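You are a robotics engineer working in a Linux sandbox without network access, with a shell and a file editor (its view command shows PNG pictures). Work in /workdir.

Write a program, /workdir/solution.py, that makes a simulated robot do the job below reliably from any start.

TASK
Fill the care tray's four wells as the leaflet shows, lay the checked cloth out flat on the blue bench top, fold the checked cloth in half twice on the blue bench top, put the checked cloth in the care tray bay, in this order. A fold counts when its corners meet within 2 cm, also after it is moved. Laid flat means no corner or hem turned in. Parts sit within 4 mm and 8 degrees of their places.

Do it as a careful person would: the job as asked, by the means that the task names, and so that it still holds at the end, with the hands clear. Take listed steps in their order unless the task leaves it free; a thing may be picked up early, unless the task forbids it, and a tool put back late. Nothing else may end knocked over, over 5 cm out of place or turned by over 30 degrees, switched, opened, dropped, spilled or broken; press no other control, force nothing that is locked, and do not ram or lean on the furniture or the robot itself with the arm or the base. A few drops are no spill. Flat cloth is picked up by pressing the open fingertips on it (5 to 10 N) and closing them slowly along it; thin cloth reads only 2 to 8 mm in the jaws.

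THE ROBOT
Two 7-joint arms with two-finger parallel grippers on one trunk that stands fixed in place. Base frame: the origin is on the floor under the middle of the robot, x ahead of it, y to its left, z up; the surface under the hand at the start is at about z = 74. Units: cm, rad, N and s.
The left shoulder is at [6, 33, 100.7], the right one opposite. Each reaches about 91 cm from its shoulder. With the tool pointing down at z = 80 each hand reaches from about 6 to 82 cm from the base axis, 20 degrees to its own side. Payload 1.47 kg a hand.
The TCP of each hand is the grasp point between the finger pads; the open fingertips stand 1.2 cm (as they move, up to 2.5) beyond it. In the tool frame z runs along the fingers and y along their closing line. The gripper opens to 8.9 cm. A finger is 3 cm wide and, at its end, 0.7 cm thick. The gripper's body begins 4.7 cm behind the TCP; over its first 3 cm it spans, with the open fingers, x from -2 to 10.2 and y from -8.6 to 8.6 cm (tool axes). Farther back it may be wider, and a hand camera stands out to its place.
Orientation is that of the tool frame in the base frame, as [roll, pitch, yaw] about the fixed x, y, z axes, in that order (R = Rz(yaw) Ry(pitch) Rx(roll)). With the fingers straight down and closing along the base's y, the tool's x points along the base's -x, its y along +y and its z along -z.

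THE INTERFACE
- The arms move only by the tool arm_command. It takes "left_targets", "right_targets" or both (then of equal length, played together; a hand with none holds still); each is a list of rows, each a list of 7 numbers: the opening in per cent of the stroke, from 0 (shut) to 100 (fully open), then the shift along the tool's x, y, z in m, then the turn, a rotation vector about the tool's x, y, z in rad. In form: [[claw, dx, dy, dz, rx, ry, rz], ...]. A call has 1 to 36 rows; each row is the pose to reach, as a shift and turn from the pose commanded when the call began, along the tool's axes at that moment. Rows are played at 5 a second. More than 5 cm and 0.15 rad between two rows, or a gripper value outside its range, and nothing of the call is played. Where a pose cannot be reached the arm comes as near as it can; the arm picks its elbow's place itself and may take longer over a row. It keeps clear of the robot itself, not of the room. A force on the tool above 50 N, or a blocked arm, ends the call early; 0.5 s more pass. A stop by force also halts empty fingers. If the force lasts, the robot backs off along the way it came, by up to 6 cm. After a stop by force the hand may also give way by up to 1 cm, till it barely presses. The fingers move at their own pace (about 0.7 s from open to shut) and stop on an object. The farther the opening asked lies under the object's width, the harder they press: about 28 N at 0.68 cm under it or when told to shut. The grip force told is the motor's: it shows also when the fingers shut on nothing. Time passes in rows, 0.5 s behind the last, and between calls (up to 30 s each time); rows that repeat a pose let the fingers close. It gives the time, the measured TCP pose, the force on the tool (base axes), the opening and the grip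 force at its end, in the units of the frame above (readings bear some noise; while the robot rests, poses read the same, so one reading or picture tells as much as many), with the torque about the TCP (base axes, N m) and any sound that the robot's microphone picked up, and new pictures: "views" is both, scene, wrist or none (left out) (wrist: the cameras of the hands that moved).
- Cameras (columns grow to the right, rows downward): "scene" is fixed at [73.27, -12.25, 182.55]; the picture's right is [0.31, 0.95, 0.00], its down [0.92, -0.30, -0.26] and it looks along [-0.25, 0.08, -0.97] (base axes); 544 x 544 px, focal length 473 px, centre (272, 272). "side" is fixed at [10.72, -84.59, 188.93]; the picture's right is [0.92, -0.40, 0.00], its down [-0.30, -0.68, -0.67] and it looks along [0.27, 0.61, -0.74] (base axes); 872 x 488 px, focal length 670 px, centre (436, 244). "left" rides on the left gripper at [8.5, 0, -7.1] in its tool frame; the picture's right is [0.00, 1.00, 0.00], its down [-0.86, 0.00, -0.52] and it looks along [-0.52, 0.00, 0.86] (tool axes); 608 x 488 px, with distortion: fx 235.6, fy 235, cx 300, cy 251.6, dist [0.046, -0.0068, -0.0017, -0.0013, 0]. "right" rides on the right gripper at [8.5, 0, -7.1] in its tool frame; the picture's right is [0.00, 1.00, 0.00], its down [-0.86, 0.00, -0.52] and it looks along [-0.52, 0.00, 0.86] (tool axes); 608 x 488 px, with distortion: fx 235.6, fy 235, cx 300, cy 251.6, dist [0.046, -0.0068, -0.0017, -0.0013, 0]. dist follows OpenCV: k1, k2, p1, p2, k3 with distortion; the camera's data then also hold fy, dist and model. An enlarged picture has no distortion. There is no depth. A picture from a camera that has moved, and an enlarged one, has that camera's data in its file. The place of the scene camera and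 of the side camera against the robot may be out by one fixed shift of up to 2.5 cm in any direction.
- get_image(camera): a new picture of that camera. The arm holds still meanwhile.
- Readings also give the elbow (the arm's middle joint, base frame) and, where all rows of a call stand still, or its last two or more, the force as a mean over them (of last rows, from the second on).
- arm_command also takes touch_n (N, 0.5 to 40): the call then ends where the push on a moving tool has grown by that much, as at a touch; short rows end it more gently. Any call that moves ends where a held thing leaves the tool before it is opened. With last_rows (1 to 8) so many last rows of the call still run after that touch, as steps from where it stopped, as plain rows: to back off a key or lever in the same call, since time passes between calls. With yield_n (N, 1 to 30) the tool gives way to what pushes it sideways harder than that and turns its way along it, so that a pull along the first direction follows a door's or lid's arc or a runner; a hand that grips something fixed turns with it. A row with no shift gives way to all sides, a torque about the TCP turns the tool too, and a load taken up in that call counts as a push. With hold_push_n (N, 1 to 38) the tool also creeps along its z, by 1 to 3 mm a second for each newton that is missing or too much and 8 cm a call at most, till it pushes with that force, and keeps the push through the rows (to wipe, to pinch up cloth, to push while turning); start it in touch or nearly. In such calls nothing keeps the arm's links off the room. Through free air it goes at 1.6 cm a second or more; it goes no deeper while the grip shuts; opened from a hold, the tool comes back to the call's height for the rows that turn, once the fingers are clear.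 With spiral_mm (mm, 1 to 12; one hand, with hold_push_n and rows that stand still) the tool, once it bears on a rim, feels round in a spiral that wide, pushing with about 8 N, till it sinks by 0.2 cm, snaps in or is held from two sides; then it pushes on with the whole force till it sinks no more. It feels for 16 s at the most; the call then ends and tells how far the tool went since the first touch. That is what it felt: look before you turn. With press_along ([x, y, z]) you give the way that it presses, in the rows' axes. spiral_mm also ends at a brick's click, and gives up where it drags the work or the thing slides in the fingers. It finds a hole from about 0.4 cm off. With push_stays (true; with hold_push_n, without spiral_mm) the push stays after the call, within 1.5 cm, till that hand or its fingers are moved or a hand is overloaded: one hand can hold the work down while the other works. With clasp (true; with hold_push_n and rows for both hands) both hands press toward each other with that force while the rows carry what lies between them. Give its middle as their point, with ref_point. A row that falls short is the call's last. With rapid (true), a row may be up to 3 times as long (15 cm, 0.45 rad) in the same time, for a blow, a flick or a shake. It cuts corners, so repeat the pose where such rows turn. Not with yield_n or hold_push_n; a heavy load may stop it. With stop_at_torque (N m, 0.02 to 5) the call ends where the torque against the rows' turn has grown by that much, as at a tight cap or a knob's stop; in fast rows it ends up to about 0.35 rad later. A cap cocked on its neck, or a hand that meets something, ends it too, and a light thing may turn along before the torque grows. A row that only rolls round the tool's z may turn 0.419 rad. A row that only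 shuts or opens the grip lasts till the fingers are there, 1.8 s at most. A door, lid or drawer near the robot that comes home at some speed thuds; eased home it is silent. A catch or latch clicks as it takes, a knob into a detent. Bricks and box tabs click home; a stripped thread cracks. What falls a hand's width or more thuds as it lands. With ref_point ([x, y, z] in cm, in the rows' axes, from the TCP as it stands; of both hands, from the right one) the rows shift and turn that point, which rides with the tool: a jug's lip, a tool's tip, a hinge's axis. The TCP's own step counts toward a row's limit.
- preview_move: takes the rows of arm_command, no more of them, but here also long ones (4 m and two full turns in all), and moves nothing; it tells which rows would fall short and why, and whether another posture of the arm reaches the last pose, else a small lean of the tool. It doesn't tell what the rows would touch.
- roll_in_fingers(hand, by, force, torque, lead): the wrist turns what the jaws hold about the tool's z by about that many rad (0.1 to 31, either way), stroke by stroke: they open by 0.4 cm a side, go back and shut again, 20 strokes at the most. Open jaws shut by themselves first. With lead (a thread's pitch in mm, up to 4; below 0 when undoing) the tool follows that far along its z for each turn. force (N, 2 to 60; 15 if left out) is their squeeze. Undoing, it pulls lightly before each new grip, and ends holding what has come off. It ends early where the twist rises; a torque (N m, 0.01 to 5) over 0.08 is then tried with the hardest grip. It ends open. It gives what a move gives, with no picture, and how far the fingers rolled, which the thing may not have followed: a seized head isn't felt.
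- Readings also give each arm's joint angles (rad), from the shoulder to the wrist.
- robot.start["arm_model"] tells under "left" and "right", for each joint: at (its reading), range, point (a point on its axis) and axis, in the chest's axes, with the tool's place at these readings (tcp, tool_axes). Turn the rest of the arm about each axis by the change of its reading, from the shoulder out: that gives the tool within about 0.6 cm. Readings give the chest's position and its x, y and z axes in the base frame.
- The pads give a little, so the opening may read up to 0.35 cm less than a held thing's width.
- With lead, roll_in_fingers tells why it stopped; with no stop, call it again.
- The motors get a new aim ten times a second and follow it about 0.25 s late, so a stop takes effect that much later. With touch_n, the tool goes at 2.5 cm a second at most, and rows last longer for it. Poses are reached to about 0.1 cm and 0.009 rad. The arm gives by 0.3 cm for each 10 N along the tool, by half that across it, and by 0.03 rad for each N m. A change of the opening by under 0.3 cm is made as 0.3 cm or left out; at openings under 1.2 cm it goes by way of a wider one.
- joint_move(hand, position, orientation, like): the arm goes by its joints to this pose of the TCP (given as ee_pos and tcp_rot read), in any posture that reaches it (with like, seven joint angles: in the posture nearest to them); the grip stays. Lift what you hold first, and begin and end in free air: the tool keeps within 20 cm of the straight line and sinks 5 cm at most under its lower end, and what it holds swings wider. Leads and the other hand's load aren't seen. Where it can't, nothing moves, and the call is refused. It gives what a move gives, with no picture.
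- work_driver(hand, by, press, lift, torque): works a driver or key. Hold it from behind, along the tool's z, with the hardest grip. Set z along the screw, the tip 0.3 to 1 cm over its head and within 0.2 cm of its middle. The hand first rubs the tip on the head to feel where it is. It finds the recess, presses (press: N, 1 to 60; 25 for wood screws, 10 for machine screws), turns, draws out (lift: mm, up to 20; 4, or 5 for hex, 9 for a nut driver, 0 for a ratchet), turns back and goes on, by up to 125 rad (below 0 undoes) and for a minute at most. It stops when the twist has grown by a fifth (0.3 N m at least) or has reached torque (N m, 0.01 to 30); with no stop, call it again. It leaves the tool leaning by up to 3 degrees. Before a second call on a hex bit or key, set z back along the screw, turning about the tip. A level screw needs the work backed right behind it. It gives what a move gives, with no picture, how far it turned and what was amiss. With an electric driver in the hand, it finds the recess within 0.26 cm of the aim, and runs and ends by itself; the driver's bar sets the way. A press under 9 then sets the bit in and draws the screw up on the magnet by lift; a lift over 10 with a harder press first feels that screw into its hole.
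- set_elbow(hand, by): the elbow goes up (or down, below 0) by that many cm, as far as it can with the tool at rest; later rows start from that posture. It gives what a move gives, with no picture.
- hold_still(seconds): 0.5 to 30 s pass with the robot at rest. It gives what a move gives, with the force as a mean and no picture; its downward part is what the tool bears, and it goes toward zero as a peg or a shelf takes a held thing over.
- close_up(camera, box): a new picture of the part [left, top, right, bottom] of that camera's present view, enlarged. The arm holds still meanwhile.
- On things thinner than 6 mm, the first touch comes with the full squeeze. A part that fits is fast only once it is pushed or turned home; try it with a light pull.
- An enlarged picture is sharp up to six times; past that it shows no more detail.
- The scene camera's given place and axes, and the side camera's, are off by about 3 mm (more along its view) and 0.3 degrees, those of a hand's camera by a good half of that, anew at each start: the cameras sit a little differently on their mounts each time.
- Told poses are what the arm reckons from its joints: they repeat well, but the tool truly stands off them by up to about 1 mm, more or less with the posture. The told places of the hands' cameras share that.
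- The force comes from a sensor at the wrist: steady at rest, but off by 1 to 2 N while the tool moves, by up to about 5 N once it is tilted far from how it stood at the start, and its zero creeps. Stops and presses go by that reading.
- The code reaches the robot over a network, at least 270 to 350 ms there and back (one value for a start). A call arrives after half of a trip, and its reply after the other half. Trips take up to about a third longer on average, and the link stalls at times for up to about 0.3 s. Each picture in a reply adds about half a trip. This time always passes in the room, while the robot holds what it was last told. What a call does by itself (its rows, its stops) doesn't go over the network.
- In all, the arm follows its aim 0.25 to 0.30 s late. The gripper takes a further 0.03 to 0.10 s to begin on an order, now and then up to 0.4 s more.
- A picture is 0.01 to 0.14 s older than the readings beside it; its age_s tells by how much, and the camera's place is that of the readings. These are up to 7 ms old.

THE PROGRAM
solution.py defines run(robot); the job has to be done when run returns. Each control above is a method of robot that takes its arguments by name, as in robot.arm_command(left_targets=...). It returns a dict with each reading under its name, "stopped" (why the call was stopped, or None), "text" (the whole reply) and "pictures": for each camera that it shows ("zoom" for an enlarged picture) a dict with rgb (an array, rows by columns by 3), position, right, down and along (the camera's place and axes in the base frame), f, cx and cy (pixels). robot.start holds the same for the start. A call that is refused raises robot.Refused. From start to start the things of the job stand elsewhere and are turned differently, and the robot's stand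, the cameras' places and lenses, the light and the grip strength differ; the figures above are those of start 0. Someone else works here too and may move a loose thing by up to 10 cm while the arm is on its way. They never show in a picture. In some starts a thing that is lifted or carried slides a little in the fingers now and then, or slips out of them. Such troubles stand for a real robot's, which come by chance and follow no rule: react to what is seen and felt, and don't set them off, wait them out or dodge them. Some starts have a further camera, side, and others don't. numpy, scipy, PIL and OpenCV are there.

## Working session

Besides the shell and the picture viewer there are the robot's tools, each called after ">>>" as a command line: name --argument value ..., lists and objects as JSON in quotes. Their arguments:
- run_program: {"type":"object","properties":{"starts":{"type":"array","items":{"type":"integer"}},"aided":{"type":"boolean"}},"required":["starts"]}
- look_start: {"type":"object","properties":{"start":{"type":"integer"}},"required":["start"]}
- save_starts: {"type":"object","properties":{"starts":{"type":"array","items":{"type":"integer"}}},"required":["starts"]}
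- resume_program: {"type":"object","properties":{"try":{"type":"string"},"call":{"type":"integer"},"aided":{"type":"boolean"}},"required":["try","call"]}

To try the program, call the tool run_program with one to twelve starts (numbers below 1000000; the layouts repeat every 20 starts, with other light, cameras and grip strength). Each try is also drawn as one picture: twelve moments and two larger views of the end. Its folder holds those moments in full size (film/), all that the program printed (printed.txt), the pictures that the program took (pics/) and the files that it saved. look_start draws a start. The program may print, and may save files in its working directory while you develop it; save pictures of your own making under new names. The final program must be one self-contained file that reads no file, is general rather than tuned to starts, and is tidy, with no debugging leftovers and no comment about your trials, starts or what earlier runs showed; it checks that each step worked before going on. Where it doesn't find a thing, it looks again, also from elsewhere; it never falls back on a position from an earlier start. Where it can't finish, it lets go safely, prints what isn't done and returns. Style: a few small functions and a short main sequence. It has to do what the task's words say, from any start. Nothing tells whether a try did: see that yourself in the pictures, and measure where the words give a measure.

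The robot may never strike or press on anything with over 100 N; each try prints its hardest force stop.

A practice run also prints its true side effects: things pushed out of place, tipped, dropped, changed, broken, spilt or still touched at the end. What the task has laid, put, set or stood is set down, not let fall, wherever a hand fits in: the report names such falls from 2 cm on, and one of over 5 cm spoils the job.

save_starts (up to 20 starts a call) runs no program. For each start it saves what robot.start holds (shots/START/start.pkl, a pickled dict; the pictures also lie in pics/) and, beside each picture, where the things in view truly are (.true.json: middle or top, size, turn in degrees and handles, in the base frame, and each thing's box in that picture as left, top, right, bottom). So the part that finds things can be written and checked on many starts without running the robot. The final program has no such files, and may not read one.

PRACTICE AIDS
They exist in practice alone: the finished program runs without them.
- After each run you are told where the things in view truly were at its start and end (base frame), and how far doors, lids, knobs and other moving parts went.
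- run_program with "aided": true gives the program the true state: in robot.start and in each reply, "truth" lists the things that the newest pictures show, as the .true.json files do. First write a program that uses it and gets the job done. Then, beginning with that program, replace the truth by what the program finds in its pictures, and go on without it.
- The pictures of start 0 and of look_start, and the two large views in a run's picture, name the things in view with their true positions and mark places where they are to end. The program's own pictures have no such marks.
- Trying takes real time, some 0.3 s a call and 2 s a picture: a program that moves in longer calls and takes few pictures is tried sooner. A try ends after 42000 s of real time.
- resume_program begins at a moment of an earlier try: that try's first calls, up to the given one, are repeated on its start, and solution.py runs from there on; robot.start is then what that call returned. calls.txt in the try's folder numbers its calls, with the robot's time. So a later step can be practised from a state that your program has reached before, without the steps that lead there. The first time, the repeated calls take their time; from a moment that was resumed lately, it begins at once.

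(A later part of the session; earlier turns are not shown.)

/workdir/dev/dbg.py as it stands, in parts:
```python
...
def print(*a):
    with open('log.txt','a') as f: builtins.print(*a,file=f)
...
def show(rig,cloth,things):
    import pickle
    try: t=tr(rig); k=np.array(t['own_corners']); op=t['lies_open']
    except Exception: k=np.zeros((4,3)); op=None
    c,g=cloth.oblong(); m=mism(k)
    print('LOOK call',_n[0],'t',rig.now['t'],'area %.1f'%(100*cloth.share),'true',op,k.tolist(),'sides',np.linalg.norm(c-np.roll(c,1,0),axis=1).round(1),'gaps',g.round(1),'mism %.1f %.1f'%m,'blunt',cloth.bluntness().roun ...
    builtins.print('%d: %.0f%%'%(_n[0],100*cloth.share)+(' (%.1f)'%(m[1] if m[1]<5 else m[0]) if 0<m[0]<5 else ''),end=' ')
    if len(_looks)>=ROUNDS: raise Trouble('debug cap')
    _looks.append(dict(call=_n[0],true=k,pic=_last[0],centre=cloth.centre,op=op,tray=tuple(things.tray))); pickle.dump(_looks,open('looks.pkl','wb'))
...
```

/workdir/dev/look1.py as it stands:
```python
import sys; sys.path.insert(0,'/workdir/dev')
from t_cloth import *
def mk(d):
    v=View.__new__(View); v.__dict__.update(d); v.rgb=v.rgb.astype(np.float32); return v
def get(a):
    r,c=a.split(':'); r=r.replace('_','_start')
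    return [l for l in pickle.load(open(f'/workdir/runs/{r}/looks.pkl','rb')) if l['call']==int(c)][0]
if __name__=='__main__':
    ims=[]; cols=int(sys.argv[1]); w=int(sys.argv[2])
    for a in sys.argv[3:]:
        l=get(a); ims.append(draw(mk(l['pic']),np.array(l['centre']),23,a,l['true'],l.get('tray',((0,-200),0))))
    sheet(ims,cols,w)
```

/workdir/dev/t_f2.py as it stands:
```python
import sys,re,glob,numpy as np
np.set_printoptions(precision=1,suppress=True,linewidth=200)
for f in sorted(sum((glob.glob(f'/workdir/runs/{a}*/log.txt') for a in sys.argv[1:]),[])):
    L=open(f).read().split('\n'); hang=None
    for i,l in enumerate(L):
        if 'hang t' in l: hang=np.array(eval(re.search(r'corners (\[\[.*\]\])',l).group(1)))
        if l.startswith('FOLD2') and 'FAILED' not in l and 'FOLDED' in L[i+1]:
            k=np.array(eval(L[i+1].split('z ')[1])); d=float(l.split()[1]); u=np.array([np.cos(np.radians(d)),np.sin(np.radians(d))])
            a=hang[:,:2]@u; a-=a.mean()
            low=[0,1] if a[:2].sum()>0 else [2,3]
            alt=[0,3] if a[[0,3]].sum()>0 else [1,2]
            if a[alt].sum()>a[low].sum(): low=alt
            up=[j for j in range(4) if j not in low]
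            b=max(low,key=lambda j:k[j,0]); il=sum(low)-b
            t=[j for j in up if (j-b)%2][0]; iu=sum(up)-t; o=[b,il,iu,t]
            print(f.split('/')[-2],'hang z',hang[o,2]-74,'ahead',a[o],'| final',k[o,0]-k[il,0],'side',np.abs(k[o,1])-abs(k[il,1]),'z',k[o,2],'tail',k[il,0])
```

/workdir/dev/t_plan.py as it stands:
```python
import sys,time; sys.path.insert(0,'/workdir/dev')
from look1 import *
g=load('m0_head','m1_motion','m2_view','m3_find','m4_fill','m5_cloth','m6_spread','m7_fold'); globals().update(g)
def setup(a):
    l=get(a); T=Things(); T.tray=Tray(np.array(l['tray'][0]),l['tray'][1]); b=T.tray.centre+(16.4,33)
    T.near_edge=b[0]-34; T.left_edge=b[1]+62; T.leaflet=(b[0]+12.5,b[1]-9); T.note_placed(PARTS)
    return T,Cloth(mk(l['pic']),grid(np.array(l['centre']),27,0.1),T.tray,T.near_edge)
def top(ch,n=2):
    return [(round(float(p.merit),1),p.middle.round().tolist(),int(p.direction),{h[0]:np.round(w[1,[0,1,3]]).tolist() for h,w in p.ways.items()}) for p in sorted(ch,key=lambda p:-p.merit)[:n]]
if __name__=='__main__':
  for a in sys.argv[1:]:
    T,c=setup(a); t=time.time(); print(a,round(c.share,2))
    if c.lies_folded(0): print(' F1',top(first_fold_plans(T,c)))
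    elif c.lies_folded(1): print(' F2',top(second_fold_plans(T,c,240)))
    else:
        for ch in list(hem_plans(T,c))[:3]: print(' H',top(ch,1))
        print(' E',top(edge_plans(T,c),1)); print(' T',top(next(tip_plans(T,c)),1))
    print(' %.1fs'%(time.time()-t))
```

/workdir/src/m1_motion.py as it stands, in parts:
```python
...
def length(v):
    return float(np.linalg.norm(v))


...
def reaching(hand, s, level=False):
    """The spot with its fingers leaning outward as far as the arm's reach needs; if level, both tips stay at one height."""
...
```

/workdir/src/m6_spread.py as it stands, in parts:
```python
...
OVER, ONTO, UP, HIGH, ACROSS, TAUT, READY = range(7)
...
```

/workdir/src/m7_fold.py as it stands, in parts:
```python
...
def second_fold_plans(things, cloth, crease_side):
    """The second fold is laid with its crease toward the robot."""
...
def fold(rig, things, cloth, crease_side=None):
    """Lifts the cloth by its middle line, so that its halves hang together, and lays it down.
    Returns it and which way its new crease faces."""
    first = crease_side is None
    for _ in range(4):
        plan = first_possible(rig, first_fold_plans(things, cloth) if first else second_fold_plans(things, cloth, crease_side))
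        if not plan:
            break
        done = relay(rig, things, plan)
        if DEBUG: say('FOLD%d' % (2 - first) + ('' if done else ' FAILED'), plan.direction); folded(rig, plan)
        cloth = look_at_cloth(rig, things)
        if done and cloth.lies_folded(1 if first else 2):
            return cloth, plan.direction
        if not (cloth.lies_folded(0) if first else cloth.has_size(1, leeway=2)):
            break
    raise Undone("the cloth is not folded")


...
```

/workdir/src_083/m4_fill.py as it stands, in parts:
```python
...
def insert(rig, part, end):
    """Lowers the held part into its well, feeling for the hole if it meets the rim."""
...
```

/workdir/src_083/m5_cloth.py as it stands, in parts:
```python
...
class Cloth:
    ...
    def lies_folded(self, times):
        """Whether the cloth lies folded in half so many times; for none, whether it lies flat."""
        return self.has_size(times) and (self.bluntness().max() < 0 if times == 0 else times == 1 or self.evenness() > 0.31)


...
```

```bash
cd /workdir && cat > dev/t_p2.py <<'EOF'
import sys,re,glob; sys.path.insert(0,'/workdir/dev')
from t_plan import *
for f in sorted(sum((glob.glob(f'/workdir/runs/{a}*/log.txt') for a in sys.argv[1:]),[])):
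    r=f.split('/')[-2].replace('_start','_'); side=None; pend=False
    for l in open(f):
        if l.startswith('FOLD1') and 'FAILED' not in l: side=float(l.split()[1]); pend=True
        elif l.startswith('LOOK call') and pend:
            pend=False; a='%s:%s'%(r,l.split()[2]); T,c=setup(a)
            if not c.lies_folded(1): print(a,'not folded'); continue
            ps=sorted(second_fold_plans(T,c,side),key=lambda p:-p.merit)
            print(a,(T.tray.centre+(16.4,33)).round(),[(round(float(p.merit),1),p.middle.round().tolist(),int(p.direction),[round(max(length(reaching(h,s)[5:]) for s in w[ACROSS:])) for h,w in p.ways.items()]) for p in ps[:2]])
EOF
python3 dev/t_p2.py 064 054 2>&1 | cut -c1-170
```

```text
054_61:371 [53.  5.] [(1.4, [48.0, 14.0], 195, [25, 25]), (1.2, [50.0, 12.0], 180, [25, 25])]
054_64:175 [68. 10.] [(1.3, [54.0, 19.0], 180, [25, 25]), (1.3, [51.0, 18.0], 195, [25, 25])]
054_65:320 [ 68. -10.] [(1.4, [54.0, 4.0], 195, [25, 25]), (1.2, [54.0, 4.0], 180, [25, 25])]
054_68:193 [73. -0.] [(1.3, [57.0, 9.0], 195, [25, 25]), (1.2, [59.0, 9.0], 180, [25, 25])]
054_69:209 [68.  5.] [(1.4, [54.0, 14.0], 195, [25, 25]), (1.3, [54.0, 14.0], 180, [25, 25])]
054_72:187 [63. 10.] [(1.3, [50.0, 17.0], 195, [25, 25]), (1.1, [52.0, 17.0], 180, [25, 25])]
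054_72:425 [63. 10.] [(1.3, [50.0, 16.0], 195, [25, 25]), (1.1, [52.0, 17.0], 180, [25, 25])]
054_74:198 [58. -5.] [(1.2, [48.0, 4.0], 195, [25, 25]), (1.1, [48.0, 4.0], 180, [25, 25])]
054_75:172 [68. 10.] [(1.3, [52.0, 17.0], 195, [25, 26]), (1.3, [54.0, 19.0], 180, [25, 25])]
054_75:368 [68. 10.] [(1.3, [52.0, 17.0], 195, [25, 26]), (1.3, [54.0, 19.0], 180, [25, 25])]
054_75:504 [68. 10.] [(1.3, [52.0, 17.0], 195, [25, 26]), (1.3, [54.0, 19.0], 180, [25, 25])]
054_77:260 [63. -0.] [(1.4, [49.0, 9.0], 195, [25, 25]), (1.2, [49.0, 9.0], 180, [25, 25])]
054_78:267 [ 53. -10.] [(1.2, [48.0, 4.0], 195, [25, 25]), (1.1, [48.0, 4.0], 180, [25, 25])]
054_79:485 [58. 10.] [(1.3, [51.0, 18.0], 195, [25, 25]), (1.1, [48.0, 18.0], 210, [25, 25])]
064_80:212 [53.  5.] [(1.4, [48.0, 14.0], 195, [25, 25]), (1.2, [50.0, 12.0], 180, [25, 25])]
064_81:248 [53.  5.] [(1.4, [48.0, 13.0], 195, [25, 25]), (1.1, [50.0, 13.0], 180, [25, 25])]
064_81:438 [53.  5.] [(1.4, [48.0, 13.0], 195, [25, 25]), (1.2, [50.0, 13.0], 180, [25, 25])]
064_82:212 [63. 10.] [(1.3, [50.0, 16.0], 195, [25, 25]), (1.1, [52.0, 18.0], 180, [25, 25])]
064_83:242 [58.  0.] [(0.3, [48.0, 9.0], 195, [25, 25]), (0.2, [48.0, 9.0], 180, [25, 25])]
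064_84:248 [68. 10.] [(1.3, [52.0, 17.0], 195, [25, 26]), (1.2, [54.0, 19.0], 180, [25, 25])]
064_84:471 [68. 10.] [(1.3, [52.0, 17.0], 195, [25, 26]), (1.3, [54.0, 19.0], 180, [25, 25])]
064_85:225 [ 68. -10.] [(1.4, [54.0, 4.0], 195, [25, 25]), (1.2, [54.0, 4.0], 180, [25, 25])]
064_86:365 [58.  0.] [(0.7, [48.0, 9.0], 195, [25, 25]), (0.6, [48.0, 9.0], 180, [25, 25])]
064_87:205 [58. -0.] [(0.2, [48.0, 9.0], 195, [25, 25]), (0.1, [48.0, 9.0], 180, [25, 25])]
064_89:170 [68.  5.] [(1.4, [54.0, 14.0], 195, [25, 25]), (1.3, [54.0, 14.0], 180, [25, 25])]
064_89:386 [68.  5.] [(1.4, [54.0, 14.0], 195, [25, 25]), (1.3, [54.0, 14.0], 180, [25, 25])]
064_90:484 [68. -5.] [(1.4, [54.0, 4.0], 195, [25, 25]), (1.2, [54.0, 4.0], 180, [25, 25])]
064_91:172 [53.  0.] [(0.3, [48.0, 9.0], 195, [25, 25]), (0.1, [48.0, 9.0], 180, [25, 25])]
```

>>> run_program --starts '[92,93,94,95,96,97,98,99,100,101,102,103]' --aided true

```text
start 92: the program ran to its end; ended at 481 s after 205 calls; force stops 0; side effects: none; picture: runs/084_start92/film.png
truly, at the start (base frame, cm): flax oil bottle middle [68.7, -9.5, 78.9], turned 19.0 degrees; wax tin middle [58.5, 9.5, 75.7], turned 89.0 degrees; scouring salt jar middle [51.5, 5.1, 77.5], turned -132.0 degrees; pot brush middle [69.7, -21.5, 77.5], turned 146.0 degrees; checked cloth middle [61.8, 43.9, 75.7], its own corners [[56.5, 47.4, 74.1], [48.9, 40.8, 74.7], [69.8, 44.6, 74.1], [68.5, 54.7, 74.1]], 31% lying open; blue bench top top [63.0, 10.0, 74.0], turned -90.0 degrees; care tray bay top [43.6, -23.0, 74.6], turned -90.0 degrees
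truly, at the end (base frame, cm): flax oil bottle middle [57.5, -14.8, 80.3], turned 19.0 degrees; wax tin middle [57.4, -20.3, 77.1], turned 10.0 degrees; scouring salt jar middle [57.5, -25.9, 78.9], turned -131.0 degrees; pot brush middle [57.5, -31.1, 78.9], turned 146.0 degrees; checked cloth middle [43.5, -23.2, 75.0], its own corners [[53.0, -17.3, 75.2], [51.2, -14.8, 75.0], [51.5, -14.7, 74.8], [51.4, -16.3, 74.7]], 28% lying open; blue bench top top [63.0, 10.0, 74.0], turned -90.0 degrees; care tray bay top [43.6, -23.0, 74.6], turned -90.0 degrees; care tray middle [46.6, -23.0, 75.4], turned -90.0 degrees
filled 68 135.8; 75: 33% TIP 90; 92: 40% HEM 0; 110: 89% WIPE 6; 121: 99% WIPE 2; 132: 100% FOLD1 120; 151: 52% (0.6) FOLD2 195; 173: 26% (3.5) TOW 0.36; 187: 26% (3.1) SEATED 4;

start 93: the program ran to its end; ended at 1915 s after 750 calls; force stops 0; side effects: none; picture: runs/084_start93/film.png
truly, at the start (base frame, cm): flax oil bottle middle [73.5, -32.8, 78.9], turned -6.0 degrees; wax tin middle [67.4, -1.1, 75.7], turned -171.0 degrees; scouring salt jar middle [57.5, 4.4, 77.5], turned -148.0 degrees; pot brush middle [74.3, -18.9, 77.5], turned -163.0 degrees; checked cloth middle [59.9, 40.5, 75.8], its own corners [[54.8, 44.2, 74.1], [47.3, 38.9, 74.8], [66.5, 37.4, 74.1], [67.5, 50.1, 74.2]], 29% lying open; blue bench top top [68.0, 10.0, 74.0], turned -90.0 degrees; care tray bay top [48.5, -23.0, 74.6], turned -90.0 degrees; pizza box lid flap middle [55.0, -94.5, 74.1], turned to 0.0 degrees (shut 90.0, open 0.0)
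truly, at the end (base frame, cm): flax oil bottle middle [62.5, -14.6, 80.3], turned -6.0 degrees; wax tin middle [62.4, -20.2, 77.1], turned 152.0 degrees; scouring salt jar middle [62.5, -25.8, 78.9], turned -144.0 degrees; pot brush middle [62.5, -31.1, 78.9], turned -165.0 degrees; checked cloth middle [57.5, 13.4, 74.2], its own corners [[39.6, -2.0, 74.4], [72.3, -3.9, 75.2], [75.2, 29.1, 74.9], [43.0, 29.1, 74.1]], 97% lying open; blue bench top top [68.0, 10.0, 74.0], turned -90.0 degrees; care tray bay top [48.5, -23.0, 74.6], turned -90.0 degrees; care tray middle [51.6, -23.0, 75.4], turned -90.0 degrees
truly, parts that move: pizza box lid flap turns from 90 (shut) to 0 (open) degrees: 0 at the start, 0 to 0 on the way, 0 at the end
filled 68 134.5; 75: 29% TIP 90; 94: 31% EDGE 0; 114: 47% EDGE 0; 132: 52% EDGE 0; 152: 46% EDGE FAILED 180; 168: 47% TIP 90; 186: 45% EDGE 180; 206: 50% HEM 0; 223: 95% WIPE 6; 234: 100% WIPE 2; 245: 101% MEND 0.9; 262: 97% WIPE 4; 273: 101% WIPE 2; 284: 102% FOLD1 120; 303: 53% (3.1) FOLD2 FAILED 195; 324: 50% (2.7) FOLD2 FAILED 195; 345: 49% (2.6) FOLD2 195; 367: 27% (3.0) UNDONE; 369: 28% (3.0) TIP 90; 392: 18% (2.6) TIP 90; 414: 20% (3.7) TIP 90; 436: 33% EDGE FAILED 180; 454: 38% EDGE 0; 474: 52% HEM 180; 492: 94% WIPE 6; 503: 101% WIPE 2; 514: 102% FOLD1 120; 533: 53% (1.3) FOLD2 FAILED 195; 554: 50% (2.7) FOLD2 FAILED 195; 575: 48% (3.7) FOLD2 180; 597: 28% (4.4) UNDONE; 599: 28% (4.4) TIP 90; 620: 37% TIP 90; 644: 29% EDGE FAILED 0; 660: 31% TIP 90; 681: 34% EDGE 180; 699: 88% WIPE 6; 710: 93% WIPE 2; 721: 99% MEND 1.2; 737: 99% WIPE 4; 748: 101% TROUBLE debug cap;

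start 94: the program ran to its end; ended at 606 s after 254 calls; force stops 0; side effects: none; picture: runs/084_start94/film.png
truly, at the start (base frame, cm): flax oil bottle middle [65.8, -35.6, 78.9], turned -26.0 degrees; wax tin middle [60.5, -18.3, 75.7], turned -52.0 degrees; scouring salt jar middle [64.8, -49.4, 77.5], turned 51.0 degrees; pot brush middle [66.2, -27.4, 77.5], turned -119.0 degrees; checked cloth middle [49.0, 21.7, 75.9], its own corners [[45.1, 26.1, 74.1], [38.6, 19.4, 75.3], [56.1, 23.6, 74.1], [57.4, 30.6, 74.2]], 24% lying open; blue bench top top [58.0, -5.0, 74.0], turned -90.0 degrees; care tray bay top [38.6, -38.0, 74.6], turned -90.0 degrees; care tray middle [41.6, -38.0, 75.4], turned -90.0 degrees; leaflet middle [80.9, -35.0, 87.3], turned -90.0 degrees
truly, at the end (base frame, cm): flax oil bottle middle [52.5, -29.7, 80.3], turned 17.0 degrees; wax tin middle [52.5, -35.2, 77.1], turned 153.0 degrees; scouring salt jar middle [52.5, -41.0, 78.9], turned 57.0 degrees; pot brush middle [52.5, -46.1, 78.9], turned 16.0 degrees; checked cloth middle [38.1, -37.9, 75.0], its own corners [[30.4, -29.7, 74.7], [31.2, -29.1, 74.7], [30.8, -29.1, 74.8], [30.6, -29.3, 75.2]], 26% lying open; blue bench top top [58.0, -5.0, 74.0], turned -90.0 degrees; care tray bay top [38.6, -38.0, 74.6], turned -90.0 degrees; care tray middle [41.6, -38.0, 75.4], turned -90.0 degrees
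filled 70 147.2; 80: 25% TIP 90; 101: 31% EDGE 0; 121: 45% EDGE 0; 141: 53% HEM 180; 159: 95% WIPE 6; 170: 100% WIPE 2; 181: 100% FOLD1 240; 200: 51% (0.4) FOLD2 195; 222: 27% (1.5) TOW 0.48; 236: 26% (1.0) SEATED 4;

start 95: the program ran to its end; ended at 1256 s after 495 calls; force stops 0; side effects: none; picture: runs/084_start95/film.png
truly, at the start (base frame, cm): flax oil bottle middle [71.7, -16.9, 78.9], turned -38.0 degrees; wax tin middle [71.6, 1.9, 75.7], turned -160.0 degrees; scouring salt jar middle [73.5, -24.1, 77.5], turned -94.0 degrees; pot brush middle [73.0, -32.9, 77.5], turned -25.0 degrees; checked cloth middle [54.7, 46.0, 75.8], its own corners [[47.7, 47.4, 74.1], [45.6, 38.4, 74.8], [60.8, 50.8, 74.1], [57.3, 58.5, 74.3]], 27% lying open; blue bench top top [68.0, 10.0, 74.0], turned -90.0 degrees; care tray bay top [48.5, -23.0, 74.6], turned -90.0 degrees; pizza box lid flap middle [55.0, -94.5, 74.1], turned to 0.0 degrees (shut 90.0, open 0.0)
truly, at the end (base frame, cm): flax oil bottle middle [62.5, -14.7, 80.3], turned -42.0 degrees; wax tin middle [62.4, -20.2, 77.1], turned 93.0 degrees; scouring salt jar middle [62.5, -25.9, 78.9], turned -33.0 degrees; pot brush middle [62.5, -31.1, 78.9], turned -26.0 degrees; checked cloth middle [48.1, -23.4, 75.0], its own corners [[55.9, -15.5, 75.4], [55.7, -15.3, 74.7], [55.2, -14.7, 74.7], [54.3, -14.9, 76.0]], 26% lying open; blue bench top top [68.0, 10.0, 74.0], turned -90.0 degrees; care tray bay top [48.5, -23.0, 74.6], turned -90.0 degrees; care tray middle [51.6, -23.0, 75.4], turned -90.0 degrees
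truly, parts that move: pizza box lid flap turns from 90 (shut) to 0 (open) degrees: 0 at the start, 0 to 0 on the way, 0 at the end
RETRY scouring salt jar 98.2; filled 87 181.4; 94: 28% TIP 90; 111: 52% EDGE FAILED 180; 127: 51% TIP FAILED 90; 144: 51% TIP FAILED 290; 158: 23% TIP 90; 182: 32% EDGE 0; 202: 53% HEM 180; 220: 91% WIPE 6; 231: 96% WIPE 2; 242: 99% FOLD1 120; 261: 52% (0.6) FOLD2 180; 283: 29% (1.9) UNDONE; 285: 29% (1.9) TIP 90; 305: 37% EDGE 180; 325: 50% EDGE 0; 343: 46% HEM 180; 361: 93% WIPE 6; 372: 100% WIPE 2; 383: 100% MEND 1.2; 399: 97% WIPE 4; 410: 100% WIPE 2; 421: 101% FOLD1 120; 440: 52% (0.9) FOLD2 180; 462: 27% (2.6) TOW 0.45; 477: 26% (1.7) SEATED 4;

start 96: the program ran to its end; ended at 1728 s after 709 calls; force stops 0; side effects: none; picture: runs/084_start96/film.png
truly, at the start (base frame, cm): flax oil bottle middle [62.7, -53.4, 78.9], turned -92.0 degrees; wax tin middle [70.2, -21.3, 75.7], turned -35.0 degrees; scouring salt jar middle [73.4, -40.7, 77.5], turned 75.0 degrees; pot brush middle [71.9, -33.2, 77.5], turned 45.0 degrees; checked cloth middle [55.4, 29.1, 75.6], its own corners [[51.5, 32.3, 74.1], [43.6, 29.0, 75.2], [61.8, 28.1, 74.1], [64.4, 37.7, 74.3]], 27% lying open; blue bench top top [68.0, -5.0, 74.0], turned -90.0 degrees; care tray bay top [48.5, -38.0, 74.6], turned -90.0 degrees; care tray middle [51.6, -38.0, 75.4], turned -90.0 degrees
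truly, at the end (base frame, cm): flax oil bottle middle [62.4, -29.8, 80.3], turned -95.0 degrees; wax tin middle [62.4, -35.4, 77.1], turned -132.0 degrees; scouring salt jar middle [62.4, -40.8, 78.9], turned 146.0 degrees; pot brush middle [62.3, -46.2, 78.9], turned 35.0 degrees; checked cloth middle [52.2, 2.4, 74.2], its own corners [[68.3, -14.9, 74.2], [69.0, 18.2, 74.1], [36.1, 20.0, 74.1], [38.5, -12.3, 74.1]], 99% lying open; blue bench top top [68.0, -5.0, 74.0], turned -90.0 degrees; care tray bay top [48.5, -38.0, 74.6], turned -90.0 degrees; care tray middle [51.6, -38.0, 75.4], turned -90.0 degrees
RETRY wax tin 63.9; RETRY scouring salt jar 121.0; filled 105 197.5; 112: 27% TIP 70; 131: 35% EDGE 180; 149: 76% HEM 0; 166: 98% WIPE 6; 177: 102% WIPE 2; 188: 102% FOLD1 120; 207: 52% (0.5) FOLD2 195; 229: 27% (2.7) TOW 0.35; 244: 27% (2.9) UNDONE; 246: 27% (2.9) TIP 110; 264: 25% (3.9) TIP 70; 283: 41% EDGE 180; 301: 67% HEM 0; 319: 94% WIPE 6; 330: 100% WIPE 2; 341: 100% FOLD1 120; 360: 52% (1.0) FOLD2 195; 382: 28% (4.6) UNDONE; 384: 28% (4.6) TIP 70; 404: 24% (2.3) TIP 70; 424: 24% (3.6) TIP 70; 445: 40% EDGE 0; 465: 48% EDGE 0; 485: 54% HEM 180; 503: 94% WIPE 6; 514: 98% WIPE 2; 525: 98% MEND 2.5; 541: 95% WIPE 4; 552: 98% WIPE 2; 563: 99% MEND 2.5; 579: 95% WIPE 4; 590: 99% WIPE 2; 601: 99% MEND 2.4; 618: 90% WIPE 4; 629: 97% WIPE 2; 640: 99% HEM 0; 658: 92% WIPE 6; 669: 100% WIPE 2; 680: 100% MEND 1.7; 696: 97% WIPE 4; 707: 100% TROUBLE debug cap;

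start 97: the program ran to its end; ended at 549 s after 232 calls; force stops 0; side effects: none; picture: runs/084_start97/film.png
truly, at the start (base frame, cm): flax oil bottle middle [67.9, -46.8, 78.9], turned -32.0 degrees; wax tin middle [68.1, -21.4, 75.7], turned -21.0 degrees; scouring salt jar middle [67.8, -31.3, 77.5], turned -122.0 degrees; pot brush middle [67.3, -1.7, 77.5], turned -2.0 degrees; checked cloth middle [48.3, 26.1, 75.8], its own corners [[45.8, 30.2, 74.1], [37.9, 27.8, 75.6], [54.4, 24.2, 74.1], [57.2, 31.8, 74.1]], 24% lying open; blue bench top top [63.0, 0.0, 74.0], turned -90.0 degrees; care tray bay top [43.5, -33.0, 74.6], turned -90.0 degrees; care tray middle [46.6, -33.0, 75.4], turned -90.0 degrees; leaflet middle [85.6, -24.5, 87.3], turned -93.0 degrees
truly, at the end (base frame, cm): flax oil bottle middle [57.5, -24.7, 80.3], turned -29.0 degrees; wax tin middle [57.5, -30.1, 77.1], turned 138.0 degrees; scouring salt jar middle [57.5, -36.0, 78.9], turned -124.0 degrees; pot brush middle [57.4, -41.1, 78.9], turned 1.0 degrees; checked cloth middle [43.8, -32.6, 75.0], its own corners [[51.2, -24.7, 74.7], [51.6, -24.7, 75.5], [52.0, -24.3, 74.7], [50.6, -24.1, 74.9]], 25% lying open; blue bench top top [63.0, 0.0, 74.0], turned -90.0 degrees; care tray bay top [43.5, -33.0, 74.6], turned -90.0 degrees; care tray middle [46.6, -33.0, 75.4], turned -90.0 degrees
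filled 69 140.3; 79: 24% TIP 90; 100: 38% EDGE 0; 118: 59% HEM 180; 136: 92% WIPE 6; 147: 100% WIPE 2; 158: 100% FOLD1 120; 177: 51% (0.4) FOLD2 195; 199: 25% (1.7) TOW 0.51; 214: 26% (1.4) SEATED 4;

start 98: the program ran to its end; ended at 613 s after 267 calls; force stops 0; side effects: none; picture: runs/084_start98/film.png
truly, at the start (base frame, cm): flax oil bottle middle [55.9, -57.5, 78.9], turned 161.0 degrees; wax tin middle [53.2, -23.2, 75.7], turned 21.0 degrees; scouring salt jar middle [59.1, -49.4, 77.5], turned -178.0 degrees; pot brush middle [61.5, -9.0, 77.5], turned -175.0 degrees; checked cloth middle [41.7, 27.5, 75.8], its own corners [[38.5, 32.4, 74.1], [30.9, 29.7, 75.2], [48.1, 27.5, 74.9], [52.6, 33.6, 74.1]], 25% lying open; blue bench top top [53.0, -10.0, 74.0], turned -90.0 degrees; care tray bay top [33.5, -43.0, 74.6], turned -90.0 degrees; care tray middle [36.6, -43.0, 75.4], turned -90.0 degrees
truly, at the end (base frame, cm): flax oil bottle middle [47.5, -34.7, 80.3], turned 147.0 degrees; wax tin middle [47.4, -40.3, 77.1], turned -21.0 degrees; scouring salt jar middle [47.5, -45.9, 78.9], turned 179.0 degrees; pot brush middle [47.6, -51.2, 78.9], turned -177.0 degrees; checked cloth middle [33.5, -43.3, 75.1], its own corners [[24.7, -36.2, 74.7], [26.0, -35.0, 74.7], [26.6, -34.8, 75.0], [26.7, -34.9, 75.8]], 26% lying open; blue bench top top [53.0, -10.0, 74.0], turned -90.0 degrees; care tray bay top [33.6, -43.0, 74.6], turned -90.0 degrees; care tray middle [36.6, -43.0, 75.4], turned -90.0 degrees; leaflet middle [75.7, -46.7, 87.3], turned -90.0 degrees
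SPIRAL wax tin; filled 69 132.2; 79: 25% TIP 90; 100: 33% EDGE 0; 118: 61% HEM 180; 136: 93% WIPE 6; 147: 99% WIPE 2; 158: 100% MEND 1.3; 172: 95% WIPE 4; 183: 101% WIPE 2; 194: 101% FOLD1 240; 213: 51% (0.4) FOLD2 195; 235: 26% (3.4) TOW 0.39; 249: 26% (2.4) SEATED 4;

start 99: the program ran to its end; ended at 535 s after 225 calls; force stops 0; side effects: none; picture: runs/084_start99/film.png
truly, at the start (base frame, cm): flax oil bottle middle [61.1, -17.9, 78.9], turned -168.0 degrees; wax tin middle [51.5, 2.6, 75.7], turned -166.0 degrees; scouring salt jar middle [61.0, -25.8, 77.5], turned 122.0 degrees; pot brush middle [60.5, -9.3, 77.5], turned 4.0 degrees; checked cloth middle [50.3, 42.5, 75.8], its own corners [[46.0, 46.9, 74.1], [38.4, 42.2, 75.3], [55.3, 41.5, 74.1], [60.0, 50.5, 74.6]], 26% lying open; blue bench top top [58.0, 10.0, 74.0], turned -90.0 degrees; care tray bay top [38.5, -23.0, 74.6], turned -90.0 degrees; leaflet middle [81.3, -19.9, 87.3], turned -90.0 degrees; care tray middle [41.6, -23.0, 75.4], turned -90.0 degrees
truly, at the end (base frame, cm): flax oil bottle middle [52.6, -14.8, 80.3], turned -163.0 degrees; wax tin middle [52.5, -20.3, 77.1], turned -144.0 degrees; scouring salt jar middle [52.5, -25.9, 78.9], turned 45.0 degrees; pot brush middle [52.5, -31.1, 78.9], turned -80.0 degrees; checked cloth middle [38.1, -23.2, 75.0], its own corners [[31.0, -14.2, 74.9], [31.1, -14.5, 75.1], [30.3, -15.2, 74.7], [31.0, -14.4, 74.8]], 26% lying open; blue bench top top [58.0, 10.0, 74.0], turned -90.0 degrees; care tray bay top [38.6, -23.0, 74.6], turned -90.0 degrees; care tray middle [41.6, -23.0, 75.4], turned -90.0 degrees
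filled 68 131.4; 75: 28% TIP 90; 94: 37% HEM 0; 112: 70% HEM 180; 130: 96% WIPE 6; 141: 101% WIPE 2; 152: 101% FOLD1 -60; 171: 52% (0.5) FOLD2 195; 193: 26% (1.5) TOW 0.48; 207: 26% (1.2) SEATED 4;

start 100: the program ran to its end; ended at 1488 s after 624 calls; force stops 0; side effects: none; picture: runs/084_start100/film.png
truly, at the start (base frame, cm): flax oil bottle middle [57.7, -36.8, 78.9], turned -12.0 degrees; wax tin middle [56.4, -3.4, 75.7], turned 177.0 degrees; scouring salt jar middle [47.9, -3.6, 77.5], turned -53.0 degrees; pot brush middle [53.1, -12.7, 77.5], turned 180.0 degrees; checked cloth middle [46.1, 40.6, 75.6], its own corners [[41.1, 45.5, 74.1], [33.6, 39.7, 74.9], [54.0, 40.8, 74.1], [52.5, 50.4, 74.1]], 29% lying open; blue bench top top [53.0, 5.0, 74.0], turned -90.0 degrees; care tray bay top [33.5, -28.0, 74.6], turned -90.0 degrees; care tray middle [36.6, -28.0, 75.4], turned -90.0 degrees; leaflet middle [75.8, -27.3, 87.3], turned -89.0 degrees
truly, at the end (base frame, cm): flax oil bottle middle [47.6, -19.7, 80.3], turned -8.0 degrees; wax tin middle [47.5, -25.2, 77.1], turned 46.0 degrees; scouring salt jar middle [47.6, -30.8, 78.9], turned -58.0 degrees; pot brush middle [47.5, -36.2, 78.9], turned 67.0 degrees; checked cloth middle [49.5, 13.8, 74.3], its own corners [[65.2, 30.4, 74.1], [34.5, 28.9, 74.1], [33.1, -3.2, 74.1], [65.0, -1.4, 74.1]], 96% lying open; blue bench top top [53.0, 5.0, 74.0], turned -90.0 degrees; care tray bay top [33.6, -28.0, 74.6], turned -90.0 degrees; care tray middle [36.6, -28.0, 75.4], turned -90.0 degrees; leaflet middle [75.8, -27.3, 87.3], turned -89.0 degrees
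filled 68 142.9; 75: 29% TIP 90; 94: 34% EDGE FAILED 180; 110: 35% TIP 90; 131: 39% EDGE 180; 149: 58% HEM 0; 167: 62% HEM 180; 185: 90% WIPE 2; 196: 94% HEM 0; 213: 99% WIPE 6; 224: 101% WIPE 2; 235: 102% MEND 1.4; 251: 99% WIPE 4; 262: 102% WIPE 2; 273: 102% MEND 1.5; 289: 99% WIPE 4; 300: 102% WIPE 2; 311: 102% MEND 1.5; 327: 99% WIPE 4; 338: 102% WIPE 2; 349: 102% HEM 0; 366: 95% WIPE 6; 377: 101% WIPE 2; 388: 102% MEND 1.5; 404: 99% WIPE 4; 415: 102% WIPE 2; 426: 102% MEND 1.5; 442: 99% WIPE 4; 453: 102% WIPE 2; 464: 102% MEND 1.5; 480: 99% WIPE 3; UNDONE; 491: 102% MEND 1.5; 507: 99% WIPE 4; 518: 102% WIPE 2; 529: 102% MEND 1.5; 545: 99% WIPE 4; 556: 102% WIPE 2; 567: 102% MEND 1.5; 583: 99% WIPE 4; 594: 102% WIPE 2; 605: 102% HEM 0; 622: 95% TROUBLE debug cap;

start 101: the program ran to its end; ended at 1825 s after 743 calls; force stops 0; side effects: none; picture: runs/084_start101/film.png
truly, at the start (base frame, cm): flax oil bottle middle [58.6, -4.9, 78.9], turned -87.0 degrees; wax tin middle [47.1, -9.7, 75.7], turned -107.0 degrees; scouring salt jar middle [55.4, -44.1, 77.5], turned 109.0 degrees; pot brush middle [59.6, -28.4, 77.5], turned 105.0 degrees; checked cloth middle [46.2, 34.8, 75.7], its own corners [[42.7, 39.3, 74.1], [34.9, 35.6, 74.7], [52.8, 34.6, 74.7], [55.0, 43.1, 74.1]], 28% lying open; blue bench top top [53.0, 5.0, 74.0], turned -90.0 degrees; care tray bay top [33.5, -28.0, 74.6], turned -90.0 degrees; care tray middle [36.6, -28.0, 75.4], turned -90.0 degrees; leaflet middle [75.9, -28.8, 87.3], turned -90.0 degrees
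truly, at the end (base frame, cm): flax oil bottle middle [47.5, -19.7, 80.3], turned -85.0 degrees; wax tin middle [47.4, -25.3, 77.1], turned 123.0 degrees; scouring salt jar middle [47.5, -30.8, 78.9], turned 112.0 degrees; pot brush middle [47.5, -36.1, 78.9], turned 110.0 degrees; checked cloth middle [49.9, 13.1, 74.2], its own corners [[33.9, 30.6, 75.3], [34.3, -0.6, 74.1], [65.6, -4.8, 74.5], [67.1, 28.7, 74.9]], 100% lying open; blue bench top top [53.0, 5.0, 74.0], turned -90.0 degrees; care tray bay top [33.5, -28.0, 74.6], turned -90.0 degrees; care tray middle [36.6, -28.0, 75.4], turned -90.0 degrees; leaflet middle [75.9, -28.8, 87.3], turned -90.0 degrees
SPIRAL wax tin; filled 73 137.9; 78: 30% TIP 90; 97: 35% EDGE 0; 117: 48% HEM FAILED 180; 133: 48% EDGE 0; 153: 47% HEM FAILED 180; 169: 46% EDGE FAILED 180; 185: 45% TIP 90; 203: 43% EDGE 0; 223: 48% HEM 180; 240: 86% WIPE 6; 251: 97% WIPE 2; 262: 99% MEND 1.3; 276: 96% WIPE 4; 287: 99% FOLD1 120; 306: 52% (0.7) FOLD2 195; 328: 27% (2.2) 343: 27% (2.3) TOW 0.27; 357: 27% (2.7) UNDONE; 359: 26% (2.7) TIP 290; 385: 26% (2.8) TIP 90; 406: 22% (4.0) TIP 90; 427: 21% (3.9) TIP 90; 448: 21% (4.2) TIP 90; 469: 19% TIP 90; 490: 22% TIP 90; 511: 24% TIP 90; 532: 20% TIP 90; 553: 22% (4.8) TIP 90; 574: 19% TIP 90; 593: 38% EDGE 0; 613: 46% HEM 180; 630: 92% WIPE 6; 641: 98% WIPE 2; 652: 99% MEND 2.1; 666: 89% WIPE 2; 677: 97% HEM 0; 695: 93% WIPE 6; 706: 101% WIPE 2; 717: 101% MEND 1.6; 730: 97% WIPE 4; 741: 101% TROUBLE debug cap;

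start 102: the program ran to its end; ended at 1855 s after 701 calls; force stops 0; side effects: none; picture: runs/084_start102/film.png
truly, at the start (base frame, cm): flax oil bottle middle [59.7, -39.8, 78.9], turned 18.0 degrees; wax tin middle [56.9, 8.3, 75.7], turned 19.0 degrees; scouring salt jar middle [65.5, -24.8, 77.5], turned 177.0 degrees; pot brush middle [59.8, -3.4, 77.5], turned -91.0 degrees; checked cloth middle [58.6, 44.3, 75.7], its own corners [[53.2, 51.0, 74.1], [46.3, 44.6, 75.2], [68.2, 44.4, 74.1], [64.5, 54.7, 74.1]], 28% lying open; blue bench top top [63.0, 10.0, 74.0], turned -90.0 degrees; care tray bay top [43.5, -23.0, 74.6], turned -90.0 degrees; care tray middle [46.6, -23.0, 75.4], turned -90.0 degrees
truly, at the end (base frame, cm): flax oil bottle middle [57.4, -14.8, 80.3], turned 14.0 degrees; wax tin middle [57.4, -20.4, 77.1], turned -70.0 degrees; scouring salt jar middle [57.4, -26.0, 78.9], turned -76.0 degrees; pot brush middle [57.5, -31.3, 78.9], turned -151.0 degrees; checked cloth middle [50.9, 15.4, 74.1], its own corners [[66.7, -2.6, 74.5], [67.0, 29.5, 74.1], [35.2, 33.4, 74.4], [33.4, 0.1, 74.9]], 100% lying open; blue bench top top [63.0, 10.0, 74.0], turned -90.0 degrees; care tray bay top [43.5, -23.0, 74.6], turned -90.0 degrees; care tray middle [46.6, -23.0, 75.4], turned -90.0 degrees
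RETRY scouring salt jar 94.3; filled 87 185.2; 94: 28% TIP 90; 111: 30% EDGE 180; 131: 41% EDGE 180; 151: 43% EDGE 180; 171: 46% HEM 0; 189: 96% WIPE 6; 200: 100% WIPE 2; 211: 101% MEND 1.5; 228: 98% WIPE 4; 239: 101% WIPE 2; 250: 102% FOLD1 120; 269: 52% (0.4) FOLD2 195; 291: 27% (1.6) TOW 0.48; 305: 27% (1.3) UNDONE; 307: 27% (1.3) HEM FAILED 0; 328: 41% TIP 90; 348: 30% EDGE 180; 368: 40% HEM 0; 386: 80% EDGE 0; 404: 75% EDGE 180; 422: 89% WIPE 6; 433: 100% WIPE 2; 444: 101% MEND 1.5; 461: 97% WIPE 4; 472: 101% WIPE 2; 483: 101% FOLD1 120; 502: 52% (0.6) FOLD2 195; 524: 28% (4.1) UNDONE; 526: 28% (4.1) HEM FAILED 180; 546: 36% TIP 90; 564: 36% EDGE 0; 582: 67% HEM 180; 600: 92% WIPE 6; 611: 94% WIPE 2; 622: 96% HEM 180; 639: 91% WIPE 6; 650: 101% WIPE 2; 661: 102% MEND 1.5; 677: 99% WIPE 4; 688: 101% WIPE 2; 699: 102% TROUBLE debug cap;

start 103: the program ran to its end; ended at 624 s after 258 calls; force stops 0; side effects: none; picture: runs/084_start103/film.png
truly, at the start (base frame, cm): flax oil bottle middle [66.1, -22.9, 78.9], turned -64.0 degrees; wax tin middle [69.4, -8.2, 75.7], turned 157.0 degrees; scouring salt jar middle [65.4, -45.6, 77.5], turned -87.0 degrees; pot brush middle [64.6, -38.9, 77.5], turned -122.0 degrees; checked cloth middle [44.5, 33.4, 75.7], its own corners [[41.4, 37.7, 74.1], [33.1, 35.7, 74.9], [51.4, 32.4, 74.1], [55.0, 39.3, 74.1]], 27% lying open; blue bench top top [58.0, 0.0, 74.0], turned -90.0 degrees; care tray bay top [38.5, -33.0, 74.6], turned -90.0 degrees; care tray middle [41.6, -33.0, 75.4], turned -90.0 degrees
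truly, at the end (base frame, cm): flax oil bottle middle [52.5, -24.7, 80.3], turned -64.0 degrees; wax tin middle [52.5, -30.4, 77.1], turned 36.0 degrees; scouring salt jar middle [52.5, -35.9, 78.9], turned -85.0 degrees; pot brush middle [52.4, -41.1, 78.9], turned -117.0 degrees; checked cloth middle [37.1, -33.5, 75.0], its own corners [[27.9, -26.5, 75.2], [29.0, -26.0, 74.7], [28.8, -25.9, 74.9], [28.9, -25.7, 75.0]], 26% lying open; blue bench top top [58.0, 0.0, 74.0], turned -90.0 degrees; care tray bay top [38.5, -33.0, 74.6], turned -90.0 degrees; care tray middle [41.6, -33.0, 75.4], turned -90.0 degrees
filled 69 130.3; 74: 28% TIP 90; 93: 36% EDGE 180; 111: 70% HEM 0; 128: 72% HEM 0; 145: 87% HEM 180; 163: 100% WIPE 6; 174: 102% WIPE 2; 185: 103% FOLD1 240; 204: 52% (0.4) FOLD2 195; 226: 27% (2.2) TOW 0.41; 240: 26% (1.3) SEATED 4;
```

```bash
cd /workdir; cp -r src src_084; python3 dev/t_f2.py 084 | cut -c5-200; diff <(sed -n '/^def pinch_doubled/,/^def let_go/p' src_064/m6_spread.py) <(sed -n '/^def pinch_doubled/,/^def lower/p' src/m6_spread.py); sed -n '/^def second_fold_plans/,/^def towing/p' src_064/m7_fold.py
```

```text
start101 hang z [3.1 1.5 1.2 2.6] ahead [ 1.6  0.5 -0.  -2.1] | final [ 1.9  0.  -0.3  0.6] side [0.6 0.  0.2 0.3] z [0.3 0.5 0.6 2. ] tail -7.3
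start102 hang z [3.7 4.2 3.2 3.4] ahead [ 1.4 -0.4 -0.6 -0.4] | final [ 0.9  0.  -0.4 -0.4] side [ 0.7  0.   0.2 -0.2] z [0.1 0.6 0.4 0.2] tail -5.3
start102 hang z [4.2 0.4 4.3 4.7] ahead [ 2.1 -0.5 -0.9 -0.8] | final [4.5 0.  2.9 3.7] side [2.1 0.  3.  4.3] z [0.1 0.7 0.6 0.7] tail -8.6
start103 hang z [1.8 0.7 0.8 1.7] ahead [ 2.1 -0.3 -0.8 -1. ] | final [ 1.9  0.  -0.3  0.3] side [ 0.4  0.  -0.1  1. ] z [0.1 0.1 0.2 0.4] tail -7.8
start92 hang z [3.4 1.3 1.5 3.2] ahead [ 1.   0.7 -0.1 -1.5] | final [ 3.4  0.  -0.1  0.8] side [ 0.1  0.  -0.2  0.5] z [0.7 0.1 0.3 1.4] tail -7.2
start93 hang z [1.8 2.5 1.9 4.3] ahead [ 1.9 -0.2 -0.8 -0.9] | final [ 1.4  0.  -0.1  2.3] side [1.  0.  1.5 2. ] z [0.1 0.8 0.8 0.1] tail -7.1
start93 hang z [2.9 3.6 0.4 7.1] ahead [ 2.   0.5 -0.5 -2.2] | final [ 4.7  0.  -3.4  2.1] side [-2.3  0.  -1.3  1.2] z [0.1 0.1 0.1 1. ] tail -4.8
start94 hang z [3.7 3.3 3.4 3.8] ahead [ 1.5  1.  -0.6 -1.9] | final [1.2 0.  0.  0.5] side [1.  0.  0.6 1.1] z [0.1 0.1 0.2 0.6] tail -5.4
start95 hang z [3.7 3.5 0.1 2.6] ahead [ 1.   0.1 -0.5 -0.6] | final [ 1.7  0.  -2.8 -1.7] side [ 0.7  0.  -2.6 -1.1] z [0.7 0.1 1.  0.4] tail -5.4
start95 hang z [4.5 2.  2.6 4.3] ahead [ 1.5  0.9 -1.7 -0.9] | final [2.4 0.  0.1 1.1] side [ 0.4  0.  -0.8  0.9] z [0.1 0.1 1.2 0.4] tail -6.1
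start96 hang z [3.7 1.7 2.1 3.5] ahead [ 2.4  0.3 -1.6 -1.2] | final [2.3 0.  0.  1.5] side [ 0.7  0.  -0.7  1.3] z [0.1 0.1 1.1 0.4] tail -6.6
start96 hang z [2.3 3.  0.1 2.1] ahead [ 1.2  0.9 -0.5 -1.6] | final [ 0.2  0.  -3.7 -1.7] side [ 0.8  0.  -1.7 -0.5] z [0.1 0.1 0.1 0.3] tail -5.6
start97 hang z [3.7 3.3 3.4 4.4] ahead [ 1.3  0.4  0.2 -2. ] | final [0.8 0.  0.3 0.4] side [-0.1  0.   1.6  1.5] z [0.1 0.3 0.1 0.6] tail -5.8
start98 hang z [3.7 2.9 3.3 3.8] ahead [ 1.5  0.2 -1.  -0.8] | final [2.5 0.  0.2 0.7] side [2.3 0.  0.9 2.2] z [0.1 0.1 0.7 0.1] tail -5.8
start99 hang z [3.4 2.9 2.6 3.3] ahead [ 1.9  0.9 -1.4 -1.5] | final [ 1.2  0.  -0.3  0.1] side [0.7 0.  0.3 0.1] z [0.1 0.1 0.2 0.5] tail -5.6
1c1
< def pinch_doubled(rig, spots, thickness):
---
> def pinch_doubled(rig, spots):
3c3
<     that runs to the open side, where the other hand closes on it."""
---
>     that runs to the open side, where the other hand closes on it. A ridge that jams the jaws is smoothed out again."""
6c6
<             and pinch_up(rig, {first: crease}, thickness)):
---
>             and pinch_up(rig, {first: crease})):
12c12
<     if holding(rig, spots, thickness):
---
>     if holding(rig, [first]) and 0.33 < rig.opening(second) < 1.05:
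19c19
< def let_go(rig, hands, opening=45):
---
> def lower(rig, hand, height):
def second_fold_plans(things, cloth, crease_side):
    """The second fold is laid with its crease toward the robot. Its lower half bends wider, so it gets a little more."""
    hems, crease = sorted(middle_lines(cloth)[0], key=lambda xy: xy @ heading(crease_side))
    along = unit(crease - hems)
    for facing in angle_of(along) + np.array([90, -90]):
        pinches = (Pinch(xy - 0.25 * heading(facing), facing, 55) for xy in (crease - 2 * along, hems + 2.4 * along))
        yield from (plan for plan in pair_plans(things, *pinches, SECOND_FOLD, (15, 0, 30)) if heading(plan.direction)[0] < 0)


def towing(course, ahead):
```

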